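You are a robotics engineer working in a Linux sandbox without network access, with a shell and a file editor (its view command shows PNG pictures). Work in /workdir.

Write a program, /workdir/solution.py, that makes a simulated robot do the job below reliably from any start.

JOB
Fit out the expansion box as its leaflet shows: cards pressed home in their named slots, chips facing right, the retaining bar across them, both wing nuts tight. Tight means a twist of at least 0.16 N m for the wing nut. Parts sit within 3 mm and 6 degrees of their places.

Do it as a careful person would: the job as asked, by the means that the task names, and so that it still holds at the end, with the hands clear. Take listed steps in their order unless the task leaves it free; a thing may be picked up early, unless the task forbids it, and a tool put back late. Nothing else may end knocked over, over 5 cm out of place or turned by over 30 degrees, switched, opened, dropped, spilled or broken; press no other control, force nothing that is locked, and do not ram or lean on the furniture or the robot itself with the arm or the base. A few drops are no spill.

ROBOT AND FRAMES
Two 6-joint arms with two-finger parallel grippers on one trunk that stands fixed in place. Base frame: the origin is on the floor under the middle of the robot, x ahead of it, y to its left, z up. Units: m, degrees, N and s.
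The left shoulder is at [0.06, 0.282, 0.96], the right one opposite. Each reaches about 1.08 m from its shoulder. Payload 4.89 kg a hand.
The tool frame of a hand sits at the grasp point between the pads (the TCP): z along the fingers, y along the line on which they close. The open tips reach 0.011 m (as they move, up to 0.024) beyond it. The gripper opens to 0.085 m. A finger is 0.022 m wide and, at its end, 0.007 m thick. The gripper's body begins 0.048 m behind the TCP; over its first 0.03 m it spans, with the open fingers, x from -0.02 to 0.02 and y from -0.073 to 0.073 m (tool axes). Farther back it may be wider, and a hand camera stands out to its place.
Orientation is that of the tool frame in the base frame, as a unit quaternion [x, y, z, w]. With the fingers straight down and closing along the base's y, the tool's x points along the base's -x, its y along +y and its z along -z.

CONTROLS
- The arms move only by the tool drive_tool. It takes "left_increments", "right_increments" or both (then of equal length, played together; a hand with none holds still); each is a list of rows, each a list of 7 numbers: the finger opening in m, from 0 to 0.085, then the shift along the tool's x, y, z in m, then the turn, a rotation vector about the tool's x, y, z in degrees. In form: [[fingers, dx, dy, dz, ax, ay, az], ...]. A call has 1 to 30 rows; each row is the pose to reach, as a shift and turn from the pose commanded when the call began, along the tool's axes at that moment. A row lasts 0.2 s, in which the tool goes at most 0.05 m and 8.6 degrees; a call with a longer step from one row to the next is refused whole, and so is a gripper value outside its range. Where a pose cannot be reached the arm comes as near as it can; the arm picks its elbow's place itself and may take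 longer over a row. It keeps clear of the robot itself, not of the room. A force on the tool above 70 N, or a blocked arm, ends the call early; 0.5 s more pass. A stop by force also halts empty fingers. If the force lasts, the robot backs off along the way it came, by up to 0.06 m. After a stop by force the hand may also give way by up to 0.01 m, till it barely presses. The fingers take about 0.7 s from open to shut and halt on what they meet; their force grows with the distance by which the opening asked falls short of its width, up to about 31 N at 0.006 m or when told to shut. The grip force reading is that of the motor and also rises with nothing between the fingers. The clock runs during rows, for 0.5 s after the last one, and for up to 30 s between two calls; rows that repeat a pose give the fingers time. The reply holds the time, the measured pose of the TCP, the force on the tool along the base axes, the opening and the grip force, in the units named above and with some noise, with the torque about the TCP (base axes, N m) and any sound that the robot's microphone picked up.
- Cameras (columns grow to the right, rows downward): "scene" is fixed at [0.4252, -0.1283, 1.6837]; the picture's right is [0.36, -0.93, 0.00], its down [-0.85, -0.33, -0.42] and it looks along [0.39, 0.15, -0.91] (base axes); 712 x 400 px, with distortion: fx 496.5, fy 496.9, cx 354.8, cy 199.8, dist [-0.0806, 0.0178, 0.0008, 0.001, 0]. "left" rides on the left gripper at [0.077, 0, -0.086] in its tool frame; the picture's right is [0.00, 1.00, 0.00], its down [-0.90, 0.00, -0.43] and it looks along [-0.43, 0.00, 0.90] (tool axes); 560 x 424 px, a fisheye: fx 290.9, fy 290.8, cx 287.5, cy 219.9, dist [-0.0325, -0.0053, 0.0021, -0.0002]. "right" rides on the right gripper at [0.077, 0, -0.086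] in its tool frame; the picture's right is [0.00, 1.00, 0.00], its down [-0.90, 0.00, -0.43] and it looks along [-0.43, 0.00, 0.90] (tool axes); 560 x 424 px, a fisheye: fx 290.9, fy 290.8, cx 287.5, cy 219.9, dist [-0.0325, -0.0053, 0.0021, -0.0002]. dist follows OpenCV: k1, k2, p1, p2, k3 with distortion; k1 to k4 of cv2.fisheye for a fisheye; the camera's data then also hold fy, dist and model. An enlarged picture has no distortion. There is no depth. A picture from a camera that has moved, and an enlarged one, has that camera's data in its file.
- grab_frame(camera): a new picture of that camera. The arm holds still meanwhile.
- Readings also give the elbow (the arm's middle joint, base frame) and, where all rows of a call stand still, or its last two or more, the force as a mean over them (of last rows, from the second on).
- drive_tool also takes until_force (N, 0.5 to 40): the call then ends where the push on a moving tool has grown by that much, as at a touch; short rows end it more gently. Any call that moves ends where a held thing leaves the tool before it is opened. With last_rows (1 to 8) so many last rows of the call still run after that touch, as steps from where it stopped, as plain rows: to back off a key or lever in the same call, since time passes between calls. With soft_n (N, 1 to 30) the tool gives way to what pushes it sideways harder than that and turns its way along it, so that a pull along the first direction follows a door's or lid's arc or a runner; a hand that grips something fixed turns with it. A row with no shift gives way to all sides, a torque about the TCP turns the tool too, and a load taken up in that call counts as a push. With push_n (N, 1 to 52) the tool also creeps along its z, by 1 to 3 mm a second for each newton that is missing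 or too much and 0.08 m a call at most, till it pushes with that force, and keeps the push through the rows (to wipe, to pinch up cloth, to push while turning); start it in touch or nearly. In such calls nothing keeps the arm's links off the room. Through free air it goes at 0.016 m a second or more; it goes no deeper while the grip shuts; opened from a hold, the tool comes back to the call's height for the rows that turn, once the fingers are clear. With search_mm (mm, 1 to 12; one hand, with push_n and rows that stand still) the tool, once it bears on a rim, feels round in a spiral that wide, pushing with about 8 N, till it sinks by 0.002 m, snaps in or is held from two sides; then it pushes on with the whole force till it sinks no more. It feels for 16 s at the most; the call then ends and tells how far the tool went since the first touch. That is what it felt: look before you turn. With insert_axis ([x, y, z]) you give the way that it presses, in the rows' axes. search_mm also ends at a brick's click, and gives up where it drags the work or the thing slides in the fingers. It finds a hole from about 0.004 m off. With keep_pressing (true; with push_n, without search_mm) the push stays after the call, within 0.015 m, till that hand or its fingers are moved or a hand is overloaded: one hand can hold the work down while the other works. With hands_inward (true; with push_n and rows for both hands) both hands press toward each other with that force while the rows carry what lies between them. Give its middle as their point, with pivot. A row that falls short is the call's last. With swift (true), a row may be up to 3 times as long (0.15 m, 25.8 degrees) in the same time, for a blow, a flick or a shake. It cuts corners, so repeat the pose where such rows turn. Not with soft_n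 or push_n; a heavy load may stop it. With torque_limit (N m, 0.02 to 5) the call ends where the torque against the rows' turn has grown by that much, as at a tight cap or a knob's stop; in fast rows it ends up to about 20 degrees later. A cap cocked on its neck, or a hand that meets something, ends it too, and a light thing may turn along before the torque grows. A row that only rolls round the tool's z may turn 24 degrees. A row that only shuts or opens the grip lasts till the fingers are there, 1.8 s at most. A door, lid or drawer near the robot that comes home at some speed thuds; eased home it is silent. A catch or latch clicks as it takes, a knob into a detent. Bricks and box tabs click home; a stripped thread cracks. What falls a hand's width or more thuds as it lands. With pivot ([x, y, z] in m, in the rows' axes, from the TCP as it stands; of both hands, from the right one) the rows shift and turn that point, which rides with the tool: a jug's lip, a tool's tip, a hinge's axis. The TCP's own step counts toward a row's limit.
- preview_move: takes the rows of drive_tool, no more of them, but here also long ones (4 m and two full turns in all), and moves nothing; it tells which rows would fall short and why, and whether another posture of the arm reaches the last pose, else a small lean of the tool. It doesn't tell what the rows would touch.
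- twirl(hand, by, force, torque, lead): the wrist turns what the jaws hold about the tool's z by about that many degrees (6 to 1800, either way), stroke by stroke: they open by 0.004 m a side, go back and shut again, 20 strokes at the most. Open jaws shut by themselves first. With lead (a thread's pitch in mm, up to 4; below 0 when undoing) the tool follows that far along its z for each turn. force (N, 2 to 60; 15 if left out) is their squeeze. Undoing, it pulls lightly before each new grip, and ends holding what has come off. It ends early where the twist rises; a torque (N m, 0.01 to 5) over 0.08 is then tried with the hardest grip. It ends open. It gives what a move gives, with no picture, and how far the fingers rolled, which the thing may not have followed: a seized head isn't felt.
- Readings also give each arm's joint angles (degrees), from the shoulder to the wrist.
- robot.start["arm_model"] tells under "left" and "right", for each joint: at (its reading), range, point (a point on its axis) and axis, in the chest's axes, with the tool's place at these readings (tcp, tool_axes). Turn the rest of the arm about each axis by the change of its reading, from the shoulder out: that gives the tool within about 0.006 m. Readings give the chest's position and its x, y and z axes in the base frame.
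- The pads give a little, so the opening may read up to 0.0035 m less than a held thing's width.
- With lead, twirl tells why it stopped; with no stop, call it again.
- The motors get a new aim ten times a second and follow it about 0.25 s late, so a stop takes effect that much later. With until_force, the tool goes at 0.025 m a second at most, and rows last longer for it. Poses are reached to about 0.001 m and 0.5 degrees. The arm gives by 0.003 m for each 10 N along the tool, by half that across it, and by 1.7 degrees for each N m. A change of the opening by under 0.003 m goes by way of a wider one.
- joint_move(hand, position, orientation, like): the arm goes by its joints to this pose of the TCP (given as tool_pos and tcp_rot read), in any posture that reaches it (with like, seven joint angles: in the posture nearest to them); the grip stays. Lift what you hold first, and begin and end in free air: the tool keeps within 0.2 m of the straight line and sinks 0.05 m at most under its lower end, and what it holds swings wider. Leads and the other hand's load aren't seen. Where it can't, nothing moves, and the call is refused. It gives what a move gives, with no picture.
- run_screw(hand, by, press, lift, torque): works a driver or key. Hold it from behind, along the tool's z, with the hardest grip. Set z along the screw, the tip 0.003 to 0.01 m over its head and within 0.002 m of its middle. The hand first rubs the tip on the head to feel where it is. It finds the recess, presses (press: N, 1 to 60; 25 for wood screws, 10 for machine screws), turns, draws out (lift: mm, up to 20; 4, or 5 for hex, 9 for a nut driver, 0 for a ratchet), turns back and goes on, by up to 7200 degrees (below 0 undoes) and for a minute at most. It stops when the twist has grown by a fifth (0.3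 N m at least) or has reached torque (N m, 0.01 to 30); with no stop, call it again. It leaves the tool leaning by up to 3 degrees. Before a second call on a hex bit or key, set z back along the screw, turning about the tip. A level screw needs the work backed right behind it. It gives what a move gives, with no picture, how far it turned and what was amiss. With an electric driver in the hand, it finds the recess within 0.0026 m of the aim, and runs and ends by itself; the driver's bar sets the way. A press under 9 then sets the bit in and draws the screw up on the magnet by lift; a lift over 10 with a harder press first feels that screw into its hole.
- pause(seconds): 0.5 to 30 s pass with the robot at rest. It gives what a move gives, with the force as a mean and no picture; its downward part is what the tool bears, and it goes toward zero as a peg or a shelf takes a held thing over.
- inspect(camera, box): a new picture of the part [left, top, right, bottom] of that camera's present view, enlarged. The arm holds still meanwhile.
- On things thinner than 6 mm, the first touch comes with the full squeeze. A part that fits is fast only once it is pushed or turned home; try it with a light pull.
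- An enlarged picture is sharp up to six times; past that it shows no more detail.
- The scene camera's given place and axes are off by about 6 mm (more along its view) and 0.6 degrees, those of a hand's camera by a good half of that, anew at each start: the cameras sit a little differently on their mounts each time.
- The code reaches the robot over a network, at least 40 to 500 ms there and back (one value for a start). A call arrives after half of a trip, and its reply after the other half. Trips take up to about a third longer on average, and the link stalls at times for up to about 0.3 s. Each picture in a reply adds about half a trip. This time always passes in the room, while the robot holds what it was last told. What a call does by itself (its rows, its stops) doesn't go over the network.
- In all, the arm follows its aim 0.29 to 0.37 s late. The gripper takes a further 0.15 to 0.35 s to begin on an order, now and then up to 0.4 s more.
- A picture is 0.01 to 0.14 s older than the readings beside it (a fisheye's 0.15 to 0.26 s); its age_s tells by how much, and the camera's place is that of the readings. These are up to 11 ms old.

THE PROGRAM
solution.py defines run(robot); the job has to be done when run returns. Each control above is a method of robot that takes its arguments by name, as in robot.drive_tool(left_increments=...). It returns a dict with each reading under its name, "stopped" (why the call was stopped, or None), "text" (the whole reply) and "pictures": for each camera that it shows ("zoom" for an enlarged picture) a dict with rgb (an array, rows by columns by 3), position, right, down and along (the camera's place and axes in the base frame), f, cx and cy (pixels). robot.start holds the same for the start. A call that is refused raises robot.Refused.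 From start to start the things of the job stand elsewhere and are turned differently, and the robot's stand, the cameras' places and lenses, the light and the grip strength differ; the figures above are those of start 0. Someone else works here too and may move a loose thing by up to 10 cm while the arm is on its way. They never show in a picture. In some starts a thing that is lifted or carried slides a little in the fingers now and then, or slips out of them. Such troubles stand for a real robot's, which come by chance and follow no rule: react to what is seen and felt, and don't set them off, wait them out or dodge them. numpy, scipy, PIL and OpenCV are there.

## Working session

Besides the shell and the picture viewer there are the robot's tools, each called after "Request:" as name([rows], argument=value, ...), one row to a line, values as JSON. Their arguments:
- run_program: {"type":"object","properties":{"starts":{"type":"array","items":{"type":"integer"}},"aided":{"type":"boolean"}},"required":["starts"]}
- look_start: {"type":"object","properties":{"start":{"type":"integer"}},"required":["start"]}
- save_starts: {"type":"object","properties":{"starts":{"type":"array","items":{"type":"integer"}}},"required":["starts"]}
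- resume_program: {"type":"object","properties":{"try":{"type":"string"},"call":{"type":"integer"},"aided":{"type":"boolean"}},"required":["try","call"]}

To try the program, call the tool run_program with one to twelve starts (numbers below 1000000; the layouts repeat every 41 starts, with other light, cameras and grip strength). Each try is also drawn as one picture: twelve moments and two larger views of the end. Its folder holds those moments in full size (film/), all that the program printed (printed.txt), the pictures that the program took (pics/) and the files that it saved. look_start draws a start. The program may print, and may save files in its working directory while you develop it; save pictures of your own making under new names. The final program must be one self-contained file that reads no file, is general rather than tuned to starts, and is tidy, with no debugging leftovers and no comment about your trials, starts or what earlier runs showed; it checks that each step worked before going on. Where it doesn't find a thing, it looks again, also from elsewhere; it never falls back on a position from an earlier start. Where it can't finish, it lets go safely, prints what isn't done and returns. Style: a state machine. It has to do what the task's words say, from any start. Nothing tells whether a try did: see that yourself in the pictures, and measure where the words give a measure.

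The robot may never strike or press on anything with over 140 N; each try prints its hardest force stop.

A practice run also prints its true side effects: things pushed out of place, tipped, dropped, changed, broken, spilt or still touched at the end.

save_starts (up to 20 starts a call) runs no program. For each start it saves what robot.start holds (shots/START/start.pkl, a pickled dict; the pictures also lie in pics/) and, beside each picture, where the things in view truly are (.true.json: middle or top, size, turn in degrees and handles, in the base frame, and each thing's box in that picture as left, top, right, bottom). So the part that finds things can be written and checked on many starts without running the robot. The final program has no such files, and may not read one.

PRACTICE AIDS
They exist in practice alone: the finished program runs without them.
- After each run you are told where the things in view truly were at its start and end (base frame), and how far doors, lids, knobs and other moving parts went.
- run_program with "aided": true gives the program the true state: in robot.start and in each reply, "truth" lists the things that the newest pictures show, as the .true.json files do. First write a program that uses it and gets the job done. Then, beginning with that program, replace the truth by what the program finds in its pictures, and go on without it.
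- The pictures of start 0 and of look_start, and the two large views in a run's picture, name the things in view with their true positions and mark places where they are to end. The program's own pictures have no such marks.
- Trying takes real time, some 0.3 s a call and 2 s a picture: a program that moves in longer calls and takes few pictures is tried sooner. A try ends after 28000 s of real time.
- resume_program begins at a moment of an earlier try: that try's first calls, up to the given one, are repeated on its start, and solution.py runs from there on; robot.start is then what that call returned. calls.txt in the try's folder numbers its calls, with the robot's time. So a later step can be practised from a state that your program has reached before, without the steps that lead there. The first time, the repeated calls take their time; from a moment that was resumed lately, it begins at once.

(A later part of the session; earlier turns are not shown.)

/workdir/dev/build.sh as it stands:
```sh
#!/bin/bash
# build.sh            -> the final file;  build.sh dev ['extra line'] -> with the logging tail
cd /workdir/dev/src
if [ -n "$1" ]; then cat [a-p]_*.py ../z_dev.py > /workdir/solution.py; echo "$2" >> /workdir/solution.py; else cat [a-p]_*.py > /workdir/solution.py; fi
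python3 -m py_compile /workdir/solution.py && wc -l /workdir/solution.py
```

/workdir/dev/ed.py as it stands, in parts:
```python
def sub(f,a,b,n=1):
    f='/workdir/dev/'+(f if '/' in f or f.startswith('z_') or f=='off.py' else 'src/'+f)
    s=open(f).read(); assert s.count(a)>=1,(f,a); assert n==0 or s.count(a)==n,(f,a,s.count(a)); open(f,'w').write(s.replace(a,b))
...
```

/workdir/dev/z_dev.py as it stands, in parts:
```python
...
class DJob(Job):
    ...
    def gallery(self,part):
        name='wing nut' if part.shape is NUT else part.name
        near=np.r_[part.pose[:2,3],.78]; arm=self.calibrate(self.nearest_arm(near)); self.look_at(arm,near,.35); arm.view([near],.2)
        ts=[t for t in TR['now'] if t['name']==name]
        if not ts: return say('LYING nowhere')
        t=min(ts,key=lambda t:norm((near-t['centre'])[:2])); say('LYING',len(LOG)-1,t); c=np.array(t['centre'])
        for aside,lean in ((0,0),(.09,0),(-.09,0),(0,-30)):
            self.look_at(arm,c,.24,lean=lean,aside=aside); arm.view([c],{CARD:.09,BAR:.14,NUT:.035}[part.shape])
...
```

```bash
cd /workdir/dev && cat src/h_looks.py src/j_job.py
```

```text
# -------------------------------------------------------------------------------------- looking

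CALIBRATION_VIEWS = ((0.26, 0, 0), (0.25, 70, 0), (0.27, 45, 25), (0.27, -45, 25), (0.25, -70, 0), (0.2, 0, -12))
BOX_RIM = corners([block(0.115, (-0.08, 0.063), RIM * np.ones(2))])


class Lookout(Workplace):
    """Finds and measures things with the hands' cameras."""

    def blockers(self, but=None):
        """Whatever may hide something from a camera, apart from the hands. The box comes first."""
        loads = [(arm.tool @ arm.held, arm.load.shape.solids) for arm in self.arms if arm.load and arm.load is not but]
        return [*self.standing(but), *self.backdrop, *loads]

    def box_near(self, point):
        """The box's pose, if a look at a point shows it."""
        arm = self.use(self.nearest_arm(point))
        self.look_at(arm, point, 0.5, lean=10)
        return next((place for cost, place in hunt_box(arm.whole_view()) if cost < 0.48), None)

    def measure_leaflet(self, arm, away):
        """Sets up the fence, from three pictures side by side."""
        point = self.box[:3, 3] + 0.12 * UP + 0.1 * direction(heading(self.box[:3, 3]))
        views = []
        for aside in (-0.06, 0, 0.06):
            self.look_at(arm, point, away, lean=30, aside=aside)
            views.append(arm.whole_view())
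        found = find_leaflet([views[1], views[0], views[2]], self.box)
        if found is None:
            raise Trouble("the leaflet is not to be seen")
        self.leaflet, half, back, top = found
        wall = back + 0.035
        self.backdrop = [(self.leaflet, [block(half, (back * share, wall), (0, top * (share + 0.25)))
                                         for share in (0, 0.25, 0.5, 0.75)] + [block(2, (wall, 2), 1)])]
        front = [(x, back * s, top * s) for x in np.linspace(-half, half, 15) for s in np.linspace(0, 1, 11)]
        rear = [(x, wall, z) for x in np.linspace(-0.8, 0.8, 51) for z in np.linspace(0.02, 0.6, 17)]
        self.fence = put(self.leaflet, front + rear)

    def calibrate(self, arm):
        """Takes an arm into use; the first time, measures its camera's seat and colours on the box."""
        self.use(arm)
        if not arm.calibrated:
            views = []
            for away, turn, lean in CALIBRATION_VIEWS:
                self.look_at(arm, put(self.box, UP * RIM), away, turn, lean)
                views.append(arm.view(put(self.box, BOX_RIM)))
            self.box = calibrate_camera(views, self.box, self.blockers()[1:])
            arm.balance, arm.calibrated = arm.balance * white_balance(views, self.box), True
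        return arm

    def measure_box(self, arm):
        """Measures the box anew. Returns whether it still stands where it stood."""
        before = self.box
        for away in (None, 0.25, 0.4):
            if away:
                self.look_at(arm, put(self.box, UP * RIM), away)
            guesses = [place for _, place in hunt_box(arm.whole_view())[:1]] if away else [self.box]
            for guess in guesses:
                guess = level((*guess[:2, 3], self.table), heading(guess[:3, 0]))
                place, share = locate([arm.view(put(guess, BOX_RIM))], BOX, guess, (0.006, 0.006, 0.0003, 0, 0, 2),
                                      self.blockers()[1:])
                if share > BOX.trust:
                    self.box = place
                    return not away and norm((place - before)[:3, 3]) < 0.005
        raise Trouble("the box is not to be seen")

    def measure(self, arm, part, guess, spread, more_views=()):
        """The part's pose, if the camera shows it near a guess."""
        view = arm.view(put(guess, corners(part.shape.solids)), max(0.01, *spread[:3]))
        for views, trust in [([*more_views, view], 0.85)] * len(more_views) + [([view], 1)]:
            place, share = locate(views, part.model, guess, spread, self.blockers(part))
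            if share > trust * part.model.trust:
                return place

    def side_views(self, points):
        """The parked hand's view of points near the box, set right by the box in the same picture."""
        if norm((points.mean(0) - self.box[:3, 3])) > 0.25:
            return []
        view = self.arm.partner.view(np.vstack([put(self.box, BOX_RIM), points]))
        place, share = locate([view], BOX, self.box, (0.012, 0.012, 0.012, 0.4, 0.4, 0.4), self.blockers()[1:])
        view.tool = self.box @ inv(place) @ view.tool
        return [view] if share > BOX.trust else []

    def measure_held(self, arm):
        """Measures how the part sits in the fingers. A card shows its tilt only to the other hand's camera."""
        part = arm.load
        arm.come_to_rest()
        more_views = self.side_views(put(arm.tool, arm.cargo())) if part.shape is not NUT else []
        for wider in (1, 2.5):
            seen = self.measure(arm, part, arm.tool @ arm.held, np.multiply(part.shape.play, wider), more_views)
            if seen is not None:
                arm.held = inv(arm.tool) @ seen
                return
        raise Trouble(f"the {part.name} is not to be seen in the {arm.name} hand")

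    def search_points(self, part):
        """Where to look for a part: where it or its like were last seen, then along the table."""
        last = [p.pose if p is part else p.origin for p in (part, *self.parts[::-1]) if p.shape is part.shape]
        points = [place[:3, 3] for place in last if place is not None][:1]
        along = self.leaflet[:3, 0] * (1 if part.shape is CARD else -1)
        points += [self.box[:3, 3] + step * along for step in (0.27, -0.27, 0, 0.42, -0.42)]
        return [np.r_[point[:2], self.table + 0.02] for point in points]

    def seen_in_box(self, arm, part, height):
        """The pose of a card or the bar, if it is in its place or within a height over it."""
        self.look_at(arm, put(self.box, part.seat[:3, 3]), 0.2)
        self.measure_box(arm)
        guess = shifted(self.box @ part.seat, UP * height / 2)
        if part.shape is BAR:
            return self.measure(arm, part, guess, (height / 4, height / 4, height, 200 * height, 300 * height, 1))
        views = [arm.view(put(guess, corners(CARD_SOLIDS)), 0.02), self.face_view(arm, guess, 0.1)]
        spread = (0.002, 0.001 + height / 6, 0.002 + height / 2, 250 * height, 1 + 60 * height, 1)
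        return self.read_card(arm, part, guess, spread, views)

    def search(self, part):
        """Looks for a part from one place after another; any likely sight of it gets a closer look."""
        seat = put(self.box, part.seat[:3, 3])
        if part.pose is not None and part.shape is not NUT and norm((part.pose[:3, 3] - seat)[:2]) < 0.03:
            place = self.seen_in_box(self.calibrate(self.nearest_arm(seat)), part, part.shape.entry + 0.004)
            if place is not None:
                return place
        for point in self.search_points(part):
            arm = self.calibrate(self.nearest_arm(point))
            self.look_at(arm, point, 0.35)
            view = arm.view([point], 0.2)
            screens = [(self.box, [block(0.115, (-0.08, 0.063), (0, STUD_TOP + 0.02))]), *self.backdrop]
            if part.shape is NUT:
                options, examine = hunt_specks(view, self.table, screens), self.examine_nut
            elif part.shape is BAR:
                options, examine = hunt_bar(view, part.model, self.table, screens), self.examine_bar
            else:
                options, examine = hunt_card(view, part.model, self.table, screens)[:2], self.examine_card
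            for cost, guess in options:
                place = examine(self.calibrate(self.nearest_arm(guess[:3, 3])), part, guess) if cost < 0.55 else None
                if place is not None:
                    return place
        raise Trouble(f"the {part.name} is not to be found")

    def face_view(self, arm, place, aside):
        """A view of an upright card from so far off its plane, on the arm's side of it if above 0."""
        toward = place[:3, 0] @ direction(heading(arm.shoulder - place[:3, 3]))
        self.look_at(arm, put(place, (np.copysign(1, toward) * aside - 0.06 * toward, 0, 0)), 0.2)
        return arm.view(put(place, corners(CARD_SOLIDS)), 0.02)

    def examine_card(self, arm, card, guess):
        view = self.face_view(arm, guess, 0.08)
        options = [place for _, place in hunt_card(view, card.model, self.table, self.backdrop)]
        guess = next((place for place in options if norm((place - guess)[:3, 3]) < 0.04), guess)
        return self.read_card(arm, card, guess, (0.005, 0.006, 0.002, 3, 3, 4), [view])

    def read_card(self, arm, card, guess, spread, views):
        """The pose of an upright card, chips toward +x, or None. Adds views until it is clear where the chips are."""
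        blockers = self.blockers(card)
        for aside in (None, -0.08, 0.14, -0.14):
            if aside:
                views.append(self.face_view(arm, guess, aside))
            place, share = locate(views, card.model, guess, spread, blockers)
            if share < card.model.trust:
                return None
            side = chip_side(views, place, blockers)
            if abs(side) > 0.5:
                return place @ level((0, 0, 0), 0 if side > 0 else 180)

    def examine_bar(self, arm, bar, guess):
        self.look_at(arm, guess[:3, 3], 0.25)
        return self.measure(arm, bar, guess, (0.012, 0.006, 0.002, 1, 2, 3))

    def examine_nut(self, arm, nut, guess):
        self.look_at(arm, guess[:3, 3], 0.22)
        view = arm.view([guess[:3, 3]], 0.035)
        for _, place in hunt_nut(view, nut.model, guess[:3, 3]):
            place, share = locate([view], nut.model, place, (0.002, 0.002, 0.0005, 0, 0, 6))
            if share > nut.model.trust:
                return place


# -------------------------------------------------------------------------------------- the job

TIGHT = 0.24            # N m, measured at rest; the job asks for 0.16
STRADDLE = 0.015        # opening with which the pads clear the hub and push the wings
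AROUND = 0.044          # opening with which they pass round the wings
STROKE = 104.0          # how far the wrist turns to each side of its middle
WING_PLAY = 28.0        # how far the wings lag behind the fingers that push them
NUDGES = [(0, 0), (0, 0), (0, 1), (0, -1), (1, 0), (-1, 0)]    # ways to shift the aim after so many misses
IN_PLACE = 0.0028
TRIES = 12


class Job(Planner):
    """The state machine. Each state is a method that returns the next one, or None at the end."""

    def __init__(self, robot):
        super().__init__(robot)
        self.first_views = [View(arm, arm.lens) for arm in self.arms]
        self.part = self.parts[0]
        self.tries = 0

    def run(self):
        state = self.find_box
        while state:
            try:
                state = state()
            except Trouble as trouble:
                print(trouble)
                state = self.recover

    def find_box(self):
        sightings = sorted((option for view in self.first_views for option in hunt_box(view)[:1]),
                           key=lambda option: option[0])
        points = [place[:3, 3] for _, place in sightings] + [0.75 * direction(yaw) for yaw in (0, 40, -40)]
        self.arm = self.nearest_arm(points[0])
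        self.park(self.arm.partner)
        for point in points:
            self.box = self.box_near(np.r_[point[:2], TABLE_HEIGHT + RIM])
            if self.box is not None:
                return self.survey
        raise Trouble("the box is not to be found")

    def survey(self):
        self.park(self.arm.partner)
        self.measure_leaflet(self.arm, 0.55 - 0.04 * (self.tries % 3))
        for arm in (self.arm, self.arm.partner):
            if norm(self.box[:3, 3] - arm.shoulder) < 1.0:
                self.calibrate(arm)
        return self.find_part

    def next_part(self):
        self.part.seated, self.part.done, self.tries = True, True, 0
        print(f"the {self.part.name} is in place")
        self.part = next((part for part in self.parts if not part.done), None)
        return self.find_part if self.part else self.finish

    def find_part(self):
        part = self.part
        part.pose = self.search(part)
        if part.shape is not NUT and self.offset() <= IN_PLACE:
            return self.next_part
        if part.origin is None:
            part.origin = part.pose
            self.stands += [(part.pose, part.shape.stand)] if len(part.shape.stand) else []
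        return self.pick

    def take(self, arm, grasp):
        """Closes in on the part, looks at it once more and grips it."""
        part = self.part
        self.travel(arm, shifted(part.pose @ grasp.tool, UP * 0.04), grasp.opening)
        seen = self.measure(arm, part, part.pose, (0.004, 0.004, 0.0005, 0.3, 0.5, 6 if part.shape is NUT else 2))
        if seen is None:
            raise Trouble(f"the {part.name} is not where it was")
        part.pose = seen
        over = shifted(part.pose @ grasp.tool, UP * 0.025)
        arm.settle(over, UP * tip_depth(grasp.opening))
        part.failed.append(grasp)
        if not arm.feel(-UP * 0.025):
            raise Trouble(f"the fingers met something on the way to the {part.name}")
        arm.grip(0)
        if abs(arm.width - grasp.width) > 0.003:
            arm.grip(grasp.opening)
            raise Trouble(f"the fingers did not close on the {part.name}")
        part.failed.pop()
        arm.load, arm.held = part, inv(grasp.tool)

    def pick(self):
        arm, grasp = self.choose_grasp(self.part)
        self.take(self.calibrate(arm), grasp)
        if self.part.shape is CARD and self.offset() < 0.015 and self.part.misses % 3:
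            return self.press_card
        arm.shift(UP * 0.024, step=0.008, rest=0)
        arm.shift(UP * (self.part.shape.lift - 0.024), step=0.025, rest=0)
        return self.carry

    def hand_over(self):
        """The other hand takes the card by its side, so that this one can take a new grip."""
        arm, card = self.arm, self.part
        helper = arm.partner
        toward = -45 * helper.side
        places = [level((0.63, 0.1 * arm.side, 1.12), toward + turn) for turn in (90, -90)]
        self.travel(arm, min((place @ inv(arm.held) for place in places), key=lambda t: abs(arm.posture(t).roll)))
        self.measure_held(arm)
        card.pose = arm.tool @ arm.held
        edge = -np.sign(card.pose[:3, 1] @ direction(toward))
        vice = card.pose @ tool_pose((0, 0.055 * edge, -0.05), -90 * edge, 90, 0.004)
        self.travel(helper, vice @ pose((0, 0, -0.1)), 0.035)
        helper.come_to_rest()
        if not helper.feel(vice[:3, 3] - helper.aim[:3, 3], step=0.005):
            raise Trouble(f"the {helper.name} hand met something on the way to the {card.name}")
        helper.grip(0)
        helper.load, helper.held = card, inv(helper.tool) @ card.pose
        self.let_go(arm)
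        return self.take_back

    def take_back(self):
        arm, card = self.arm, self.part
        helper, low = arm.partner, self.obstacles()
        seats = [(self.best_seat(arm, card, inv(grasp.tool), grasp.width, low), grasp) for grasp in card.shape.grasps]
        options = [(seat[0] - grasp.cost, grasp) for seat, grasp in seats if seat]
        if not options:
            raise Trouble(f"the {arm.name} hand does not reach the slot of the {card.name}")
        self.take(arm, max(options, key=lambda option: option[0])[1])
        helper.load = None
        helper.grip(0.035)
        helper.move(helper.aim @ pose((0, 0, -0.1)), step=0.02, rest=0)
        self.park(helper)
        return self.carry

    def carry(self):
        """Brings the part to just over its place, measuring both the box and the part as it is held."""
        arm, part = self.arm, self.part
        option = self.best_seat(arm, part, arm.held, arm.width, self.obstacles())
        if option is None:
            return self.hand_over if part.shape is CARD else self.give_up
        nudge = np.multiply(NUDGES[part.misses % len(NUDGES)], 0.0009)
        seat = pose((*nudge, 0)) @ inv(self.box) @ option[1]
        over = shifted(self.box @ seat @ inv(arm.held), UP * (part.shape.entry + 0.02))
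        self.travel(arm, self.raised(over, arm.width, arm.cargo()))
        if not self.measure_box(arm):
            raise Trouble("the box has moved")
        for _ in range(4):
            planned = arm.cargo()
            self.measure_held(arm)
            tool = shifted(self.box @ seat @ inv(arm.held), UP * (part.shape.entry + 0.005))
            nose = put(arm.held, UP * part.shape.solids[:, 0, 2].min())
            steady = np.abs(arm.cargo() - planned).max() < 0.0012
            near = norm(put(tool, nose) - put(arm.tool, nose)) < 0.003
            if not near:
                arm.move(shifted(tool, UP * (arm.aim[2, 3] - tool[2, 3])), tool, step=0.015, rest=1)
            arm.settle(tool, nose)
            if near and steady:
                break
        return {CARD: self.press_card, BAR: self.lower_bar, NUT: self.start_nut}[part.shape]

    def height_left(self):
        """How far the held part still is above its place."""
        return (self.arm.tool @ self.arm.held - self.box @ self.part.seat)[2, 3]

    def missed(self, reason):
        self.part.misses += 1
        return Trouble(f"the {self.part.name} {reason}")

    def let_go(self, arm, extra=0.008):
        arm.load, place = None, arm.tool @ arm.held
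        arm.grip(arm.width + extra)
        arm.shift(UP * 0.04, step=0.015)
        return place

    def press_card(self):
        arm, card = self.arm, self.part
        arm.heard = ""
        arm.feel(UP * (0.013 - self.height_left()), force=10)
        if self.height_left() > 0.03:
            raise self.missed("missed its guides")
        for force in (12, 12 + 4 * min(card.misses, 3)):
            arm.shift(-UP * (self.height_left() + 0.012), step=0.003, rest=1, until_force=force)
            if arm.heard:
                break
        if self.height_left() > 0.005 and not arm.heard:
            raise self.missed("does not go home")
        card.pose = self.let_go(arm)
        return self.check_seat

    def lower_bar(self):
        arm, bar = self.arm, self.part
        arm.feel(UP * (0.001 - self.height_left()), step=0.003)
        arm.shift(UP * 0.001, rest=1)
        self.measure_held(arm)
        ends = put(arm.tool @ arm.held, [(x, 0, 0) for x in POST_X])[:, 2] - self.table - BAR_HOME
        if ends.max() > BAR.entry - 0.004:
            raise self.missed("missed a stud")
        bar.pose = self.let_go(arm)
        return self.check_seat

    def offset(self):
        """How far any corner of the part, as last seen, is from where it belongs."""
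        part = self.part
        points = corners(part.shape.solids[:2])
        return min(norm(put(part.pose, points) - put(self.box @ part.seat @ level((0, 0, 0), yaw), points), axis=1).max()
                   for yaw in part.shape.turns)

    def check_seat(self):
        seen = self.seen_in_box(self.arm, self.part, 0.008)
        if seen is not None:
            self.part.pose = seen
        if seen is None or self.offset() > IN_PLACE:
            raise self.missed("does not sit in its place")
        return self.next_part

    def start_nut(self):
        """Turns the nut onto its thread, and makes sure with a light pull before letting go."""
        arm, nut = self.arm, self.part
        arm.shift(-UP * 0.012, step=0.002, rest=0, until_force=2.5)
        arm.shift(-UP * 0.0012, rest=1)
        axis = (arm.tool @ arm.held)[:3, 3]
        arm.move(*(turned(arm.aim, axis, UP * yaw) for yaw in np.linspace(0, NUT.sweep[-1], 13)[1:]))
        arm.shift(UP * 0.004, step=0.002, rest=3)
        if arm.force[2] > -1.5:
            raise self.missed("did not take its thread")
        arm.shift(-UP * 0.003, rest=1)
        nut.pose = self.let_go(arm)
        nut.seated = True
        return self.run_nut_down

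    def run_nut_down(self):
        """Pushes the wings round, half a turn at a stroke, until the nut bears and then is tight."""
        nut = self.part
        point = put(self.box, nut.seat[:3, 3]) + UP * 0.003
        options = [option for arm in self.arms for option in self.spinners(arm, point)]
        if not options:
            raise Trouble(f"no hand reaches the {nut.name}")
        arm = self.calibrate(max(options, key=lambda option: option[0])[1])
        self.look_at(arm, point, 0.18)
        self.measure_box(arm)
        point = put(self.box, nut.seat[:3, 3]) + UP * 0.003
        seen = self.measure(arm, nut, level(point, heading(nut.pose[:3, 0])), (0.0015, 0.0015, 0.005, 0, 0, 90))
        if seen is None or norm((seen[:3, 3] - point)[:2]) > 0.003:
            nut.seated = False
            raise Trouble(f"the {nut.name} is not on its stud")
        nut.pose = seen
        middle = max(self.spinners(arm, point), key=lambda option: option[0])[2]
        wings = heading(middle[:3, 0]) - heading(seen[:3, 0])
        roll = (wings + STROKE) % 180 - STROKE
        target = middle @ level((0, 0, 0), roll)
        self.travel(arm, shifted(target, UP * 0.03), AROUND)
        arm.settle(shifted(target, UP * 0.03), UP * tip_depth(STRADDLE))
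        if not arm.feel(-UP * 0.03):
            raise Trouble(f"the fingers met the {nut.name}")
        for _ in range(20):
            arm.grip(STRADDLE)
            if arm.width > STRADDLE + 0.004:
                raise Trouble(f"the fingers are askew on the {nut.name}")
            tight = arm.roll(STROKE - roll, torque_limit=0.12) and self.tighten(arm)
            arm.grip(AROUND)
            if tight:
                arm.shift(UP * 0.04)
                return self.next_part
            reached = turn_of(inv(middle) @ arm.aim)[2]
            roll = (reached - WING_PLAY + STROKE + 2) % 180 - STROKE - 2
            arm.roll(roll - reached, middle @ level((0, 0, 0), roll))
        raise Trouble(f"the {nut.name} does not come tight")

    def twist(self, arm):
        """The twist that the fingers put on the nut, once it has come to rest."""
        readings = []
        for seconds in (1.5, 0.5, 0.5, 0.5, 0.5):
            arm.wait(seconds)
            readings.append(-arm.moment @ arm.tool[:3, 2])
            if np.mean(readings) < TIGHT - 0.04:
                break
        return np.mean(readings)

    def tighten(self, arm):
        """Turns on in small steps while the nut bears. Returns whether it is tight."""
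        for attempt in range(12):
            twist = self.twist(arm)
            if twist >= TIGHT:
                print(f"the {self.part.name} is tight at {twist:.2f} N m")
                return True
            step = np.clip((TIGHT - twist) * 80, 4, 12)
            if twist < 0.05 and attempt > 2 or arm.posture(arm.aim).roll + step > ROLL_RANGE:
                break
            arm.drive([arm.aim @ level((0, 0, 0), step * share) for share in (0.25, 0.5, 0.75, 1)])
        return False

    def recover(self):
        self.tries += 1
        for arm in self.arms:
            arm.wait()
            if arm.load and arm.width < 0.001:
                arm.load.pose, arm.load = arm.tool @ arm.held, None
        if self.tries > TRIES or self.part is None:
            return self.give_up if self.tries < TRIES + 4 else None
        if self.box is None:
            return self.find_box
        if not any(arm.calibrated for arm in self.arms):
            return self.survey
        if self.arm.load:
            return self.carry
        if self.arm.partner.load:
            return self.take_back
        return self.run_nut_down if self.part.seated else self.find_part

    def give_up(self):
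        """Puts down what is still in a hand, as near as can be to where it came from."""
        for arm in self.arms:
            if arm.load:
                self.use(arm)
                back = self.raised(arm.load.origin @ inv(arm.held), arm.width, arm.cargo())
                self.travel(arm, self.within_reach(arm, back, LEAST_SLACK, 0.012))
                arm.feel(-UP * (put(arm.aim, arm.cargo())[:, 2].min() - self.table + 0.005))
                self.let_go(arm)
        return self.finish

    def finish(self):
        for arm in self.arms:
            self.park(arm)


def run(robot):
    job = Job(robot)
    job.run()
    left = [part.name for part in job.parts if not part.done]
    print("not done: " + ", ".join(left) if left else "the expansion box is fitted out")
```

```bash
cd /workdir/dev && cat z_dev.py off.py sv.py ed.py lay.py; ls /workdir /workdir/* | head -80
```

```text
# ================= dev: logging only
import pickle, traceback, time, sys, zlib
np.set_printoptions(precision=1, suppress=True, linewidth=200, floatmode='fixed')
LOG=[]; FITS=[]; TR={'now':[]}; CLOCK=[0,0]; JOB=[None]; VERBOSE=False; STOP=None; SKIP=()
DEV=open('dev.txt','w')
def say(*a): print(f'{CLOCK[0]:.0f}s c{CLOCK[1]}',*a,file=DEV,flush=True)
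P=print
def print(*a,**k):
    if k: P(*a,**k)
    else: say(*a)
class Spy:
    def __init__(s,r): s.r=r; s.start=r.start; s.Refused=r.Refused; s.take(r.start)
    def take(s,rep):
        CLOCK[0]=rep.get('time_s',CLOCK[0])
        if rep.get('truth') is not None: TR['now']=rep['truth']
        if rep.get('stopped') and 'as much as was asked' not in rep['stopped'] and 'amount asked' not in rep['stopped']: say('stopped:',rep['stopped'])
        for l in rep['text'].splitlines():
            if 'short by' in l or 'out of reach' in l: say(l,rep['left_joint angles'],rep['right_joint angles'])
            if l.startswith('heard') and l.strip() not in('heard: snap','heard: pop'): say(l)
    def __getattr__(s,n):
        def f(**k):
            CLOCK[1]+=1; rep=getattr(s.r,n)(**k); s.take(rep); return rep
        return f
def chain():
    return [f.name for f in traceback.extract_stack() if f.name not in('<module>','run','_vinit','chain','_locate','<listcomp>','<genexpr>')][-6:]
_vi=View.__init__
def _vinit(self,arm,picture):
    _vi(self,arm,picture); j=JOB[0]; self.n=len(LOG); self.truth=TR['now']
    LOG.append(dict(tag=chain(),part=j and j.part and j.part.name,hand=arm.name,pic=dict(picture),tool=arm.tool,width=arm.width,truth=TR['now'],clock=list(CLOCK),
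        held=arm.held if arm.load else None,hands=self.hands,mount=arm.mount,balance=arm.balance,box=j and j.box,backdrop=j and j.backdrop))
View.__init__=_vinit
def who(model):
    if model is BOX: return 'expansion box',None
    for p in JOB[0].parts:
        if p.model is model: return ('wing nut' if p.shape is NUT else p.name),p.shape
    return '?',None
def versus(name,shape,place,truth):
    ts=[t for t in truth if t['name']==name]
    if not ts: return ''
    c=put(place,{None:(0,-.0085,.06),CARD:(0,0,-.043),BAR:(0,0,-.004),NUT:(0,0,.0083)}[shape])
    t=min(ts,key=lambda t:norm(c-t['centre'])); dy=(heading(place[:3,0])-t['yaw']+90)%180-90
    return f"err {(c-t['centre'])*1000} yaw {dy:.1f} tilt {np.degrees(np.arccos(np.clip(place[2,2],-1,1))):.1f}/{t['tilt']}", norm(c-t['centre'])>.0016 or abs(dy)>(4 if shape is NUT else 1.6)
_loc=locate
def _locate(views,model,guess,spread,blockers=()):
    place,share=_loc(views,model,guess,spread,blockers); name,shape=who(model); ch=chain()
    FITS.append(dict(views=[v.n for v in views],name=name,guess=guess,spread=spread,blockers=blockers,place=place,share=share,tag=ch,tools=[v.tool for v in views],mount=views[0].arm.mount))
    if 'calibrate_camera' in ch: return place,share
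    v=versus(name,shape,place,views[-1].truth); d=inv(guess)@place
    if VERBOSE or share<model.trust+.04*(len(views)==1) or v and v[1] and 'side_views' not in ch or norm(d[:3,3])>.004 and 'measure_held' in ch:
        say(f'fit{len(FITS)-1} v{views[-1].n}','/'.join(ch[-3:]),views[0].arm.name,name,f'share {share:.2f}','moved',d[:3,3]*1000,turn_of(d),v and v[0])
    return place,share
locate=_locate
NOTURN=False; DROP=None
class DJob(Job):
    def run_nut_down(self):
        return self.next_part if NOTURN else Job.run_nut_down(self)
    def gallery(self,part):
        name='wing nut' if part.shape is NUT else part.name
        near=np.r_[part.pose[:2,3],.78]; arm=self.calibrate(self.nearest_arm(near)); self.look_at(arm,near,.35); arm.view([near],.2)
        ts=[t for t in TR['now'] if t['name']==name]
        if not ts: return say('LYING nowhere')
        t=min(ts,key=lambda t:norm((near-t['centre'])[:2])); say('LYING',len(LOG)-1,t); c=np.array(t['centre'])
        for aside,lean in ((0,0),(.09,0),(-.09,0),(0,-30)):
            self.look_at(arm,c,.24,lean=lean,aside=aside); arm.view([c],{CARD:.09,BAR:.14,NUT:.035}[part.shape])
    def carry(self):
        arm,part=self.arm,self.part
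        if DROP and DROP(part) and not getattr(part,'dropped',0):
            part.dropped=1; rng=np.random.default_rng(int(abs(self.box[0,3]*1e6)+len(LOG)))
            o=self.best_seat(arm,part,arm.held,arm.width,self.obstacles()); seat=o[1] if o else self.box@part.seat
            goal=self.raised(seat@inv(arm.held),arm.width,arm.cargo()); rows=[]
            old=arm.drive; arm.drive=lambda tools,**k: rows.extend(tools)
            self.travel(arm,goal); del arm.drive
            k=int(rng.uniform(0,1)*len(rows)); arm.drive(rows[:k+1]); arm.opening=arm.width+.006; arm.drive([arm.aim]); part.pose=arm.tool@arm.held; arm.load=None
            raise Trouble('DROPPED on purpose')
        return Job.carry(self)
    def search(self,part):
        try: return Job.search(self,part)
        except Trouble:
            if GALLERY and part.pose is not None: self.gallery(part); part.done=True; self.tries=0; self.part=next((p for p in self.parts if not p.done),None); say('SKIPPED',part.name)
            raise
GALLERY=False
def run(robot):
    job=DJob(Spy(robot)); JOB[0]=job; state=job.find_box; t0=time.time(); n=0
    for p in job.parts:
        if p.name in SKIP: p.done=True
    job.part=next(p for p in job.parts if not p.done)
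    try:
        while state:
            if VERBOSE or state.__name__ not in('find_part','pick','carry','press_card','lower_bar','check_seat','next_part','start_nut','run_nut_down','recover'): say(state.__name__,job.part and job.part.name,job.arm.name)
            if STOP and STOP(job,state): break
            try: state=state()
            except Trouble as t: say('TROUBLE',state.__name__,t); n+=1; state=job.recover
    except Exception as e: traceback.print_exc(file=DEV); DEV.flush(); P('CRASH',repr(e))
    finally:
        P(n,'troubles; left:',[p.name for p in job.parts if not p.done],CLOCK,len(LOG),'views',f'{time.time()-t0:.0f}s real')
        pickle.dump((LOG,FITS),open('log.pkl','wb'))
"offline harness: load the sources, make Views out of logs"
import glob,os,pickle,types,time,sys
SRC=sorted(os.path.basename(p) for p in glob.glob('/workdir/dev/src/[a-p]_*.py'))
for n in SRC: exec(compile(open('/workdir/dev/src/'+n).read(),n,'exec'))
from PIL import Image, ImageDraw
from geo import stack
np.set_printoptions(precision=4,suppress=True,linewidth=170)
class FArm:
    def __init__(s,name): s.name=name
def load(run):
    return pickle.load(open((glob.glob(f'/workdir/runs/{run}/log.pkl')+glob.glob(f'/workdir/runs/{run}_*/log.pkl'))[0],'rb'))
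def mk(e):
    a=FArm(e['hand']); a.tool=e['tool']; a.width=e['width']; a.mount=e['mount']; a.balance=e['balance']; a.partner=a; v=View(a,e['pic']); v.e=e; v.hands=e.get('hands',v.hands); return v
def tr(e,name): return [t for t in e['truth'] if t['name']==name]
def tbox(L,e=None):
    for x in ([e] if e else [])+L:
        t=tr(x,'expansion box')
        if t: return level((*t[0]['centre'][:2],.74),t[0]['yaw'])@pose((0,.0085,0))
def tpose(t,shape):
    c=np.array(t['centre'],float); return level(c+UP*{CARD:.043,BAR:.004,NUT:-.0083}[shape],t['yaw'])
def draw(v,pts=(),scale=1,label='',col='magenta',im=None):
    if im is None:
        im=Image.fromarray(np.clip(v.image,0,255).astype(np.uint8)); im=im.resize((int(im.width*scale),int(im.height*scale)),Image.LANCZOS)
    d=ImageDraw.Draw(im)
    if len(pts):
        for u in (v.pixels(pts)+.5)*scale: d.rectangle([u[0]-.6,u[1]-.6,u[0]+.4,u[1]+.4],fill=col)
    d.text((3,3),label,fill='cyan'); return im
def sheet(ims,cols=3,name='a'):
    w=max(i.width for i in ims); h=max(i.height for i in ims); S=Image.new('RGB',(w*min(cols,len(ims)),h*((len(ims)+cols-1)//cols)))
    for k,i in enumerate(ims): S.paste(i,(k%cols*w,k//cols*h))
    S.save(f'/workdir/view/{name}.png')
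def model_of(name):
    return BOX if 'box' in name else BAR_MODEL if 'bar' in name else NUT_MODEL if 'nut' in name else card_model(COLOURS[name.split()[0]])
def fakejob(L,n):
    "a Job with the state of view n, roughly"
    import lay
    j=Job(types.SimpleNamespace(start=lay.start(0))); e=L[n]; j.box=e['box']; j.backdrop=e['backdrop']; return j
"sv.py run v12 f30 ... : views, or fits drawn on their last view"
from off import *
L,F=load(sys.argv[1]); ims=[]; sc=float(os.environ.get('S',.75))
for a in sys.argv[2:]:
    if a[0]=='v': e=L[int(a[1:])]; ims.append(draw(mk(e),(),sc,a+' '+'/'.join(e['tag'][-3:-1])))
    else:
        f=F[int(a[1:])]; v=mk(L[f['views'][-1]]); v.arm.mount=f['mount']; m=model_of(f['name'])
        ims.append(draw(v,put(f['place'],visible(v,m,f['place'],f['blockers'])[:,0]),sc,f"{a} {f['name']} {f['share']:.2f}"))
sheet(ims,int(os.environ.get('C',3)))
def sub(f,a,b,n=1):
    f='/workdir/dev/'+(f if '/' in f or f.startswith('z_') or f=='off.py' else 'src/'+f)
    s=open(f).read(); assert s.count(a)>=1,(f,a); assert n==0 or s.count(a)==n,(f,a,s.count(a)); open(f,'w').write(s.replace(a,b))
def cut(f,a,b,new):
    "replace from a up to (not including) b"
    f='/workdir/dev/'+(f if '/' in f or f.startswith('z_') or f=='off.py' else 'src/'+f)
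    s=open(f).read(); assert s.count(a)==1,(f,a,s.count(a)); i=s.index(a); j=s.index(b,i+1) if b else len(s); open(f,'w').write(s[:i]+new+s[j:])
import json,pickle,numpy as np,os
def layout(s):
    th={}
    for c in ['scene','left','right']:
        for t in json.load(open(f'/workdir/shots/{s}/pics/000_{c}.true.json'))['things']:
            th[(t['name'],tuple(t['centre']))]=t
    T={}
    for k,t in sorted(th.items()): T.setdefault(t['name'],[]).append(t)
    b=T['expansion box'][0]; a=np.radians(b['yaw']); b['origin']=np.array(b['centre'][:2])+0.0085*np.array([-np.sin(a),np.cos(a)])
    return T
def start(s): return pickle.load(open(f'/workdir/shots/{s}/start.pkl','rb'))
/workdir/mont.py
/workdir/solution.py
/workdir/tab.py

/workdir:
__pycache__
dev
mont.py
pics
runs
shots
solution.py
start0
tab.py
view

/workdir/__pycache__:
solution.cpython-313.pyc

/workdir/dev:
build.sh
cal.pkl
cal0.pkl
cal1.pkl
chips.pkl
e1.py
e2.py
e3.py
e4.py
e5.py
e6.py
e7.py
e8.py
e9.py
ed.py
g1.py
g2.py
g3.py
g4.py
g5.py
g6.py
g7.py
g8.py
geo.py
lay.py
off.py
old
r1.py
show.py
show2.py
shp.py
src
sv.py
t1.py
t2.py
t3.py
t4.py
t_ik.py
t_plan.py
t_plan2.py
v1.py
v10.py
v11.py
v12.py
v13.py
v14.py
v15.py
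v2.py
v3.py
v4.py
v5.py
v6.py
v7.py
v8.py
v9.py
x_lib.py
z_dev.py

/workdir/pics:
```

```bash
cd /workdir/dev && python3 - <<'E'
from ed import *
sub('z_dev.py',"self.gallery(part); part.done=True;","self.gallery(part); part.pose=None; part.done=True;")
E
./build.sh dev 'GALLERY=True; TRIES=8'
```

```text
1680 /workdir/solution.py
```

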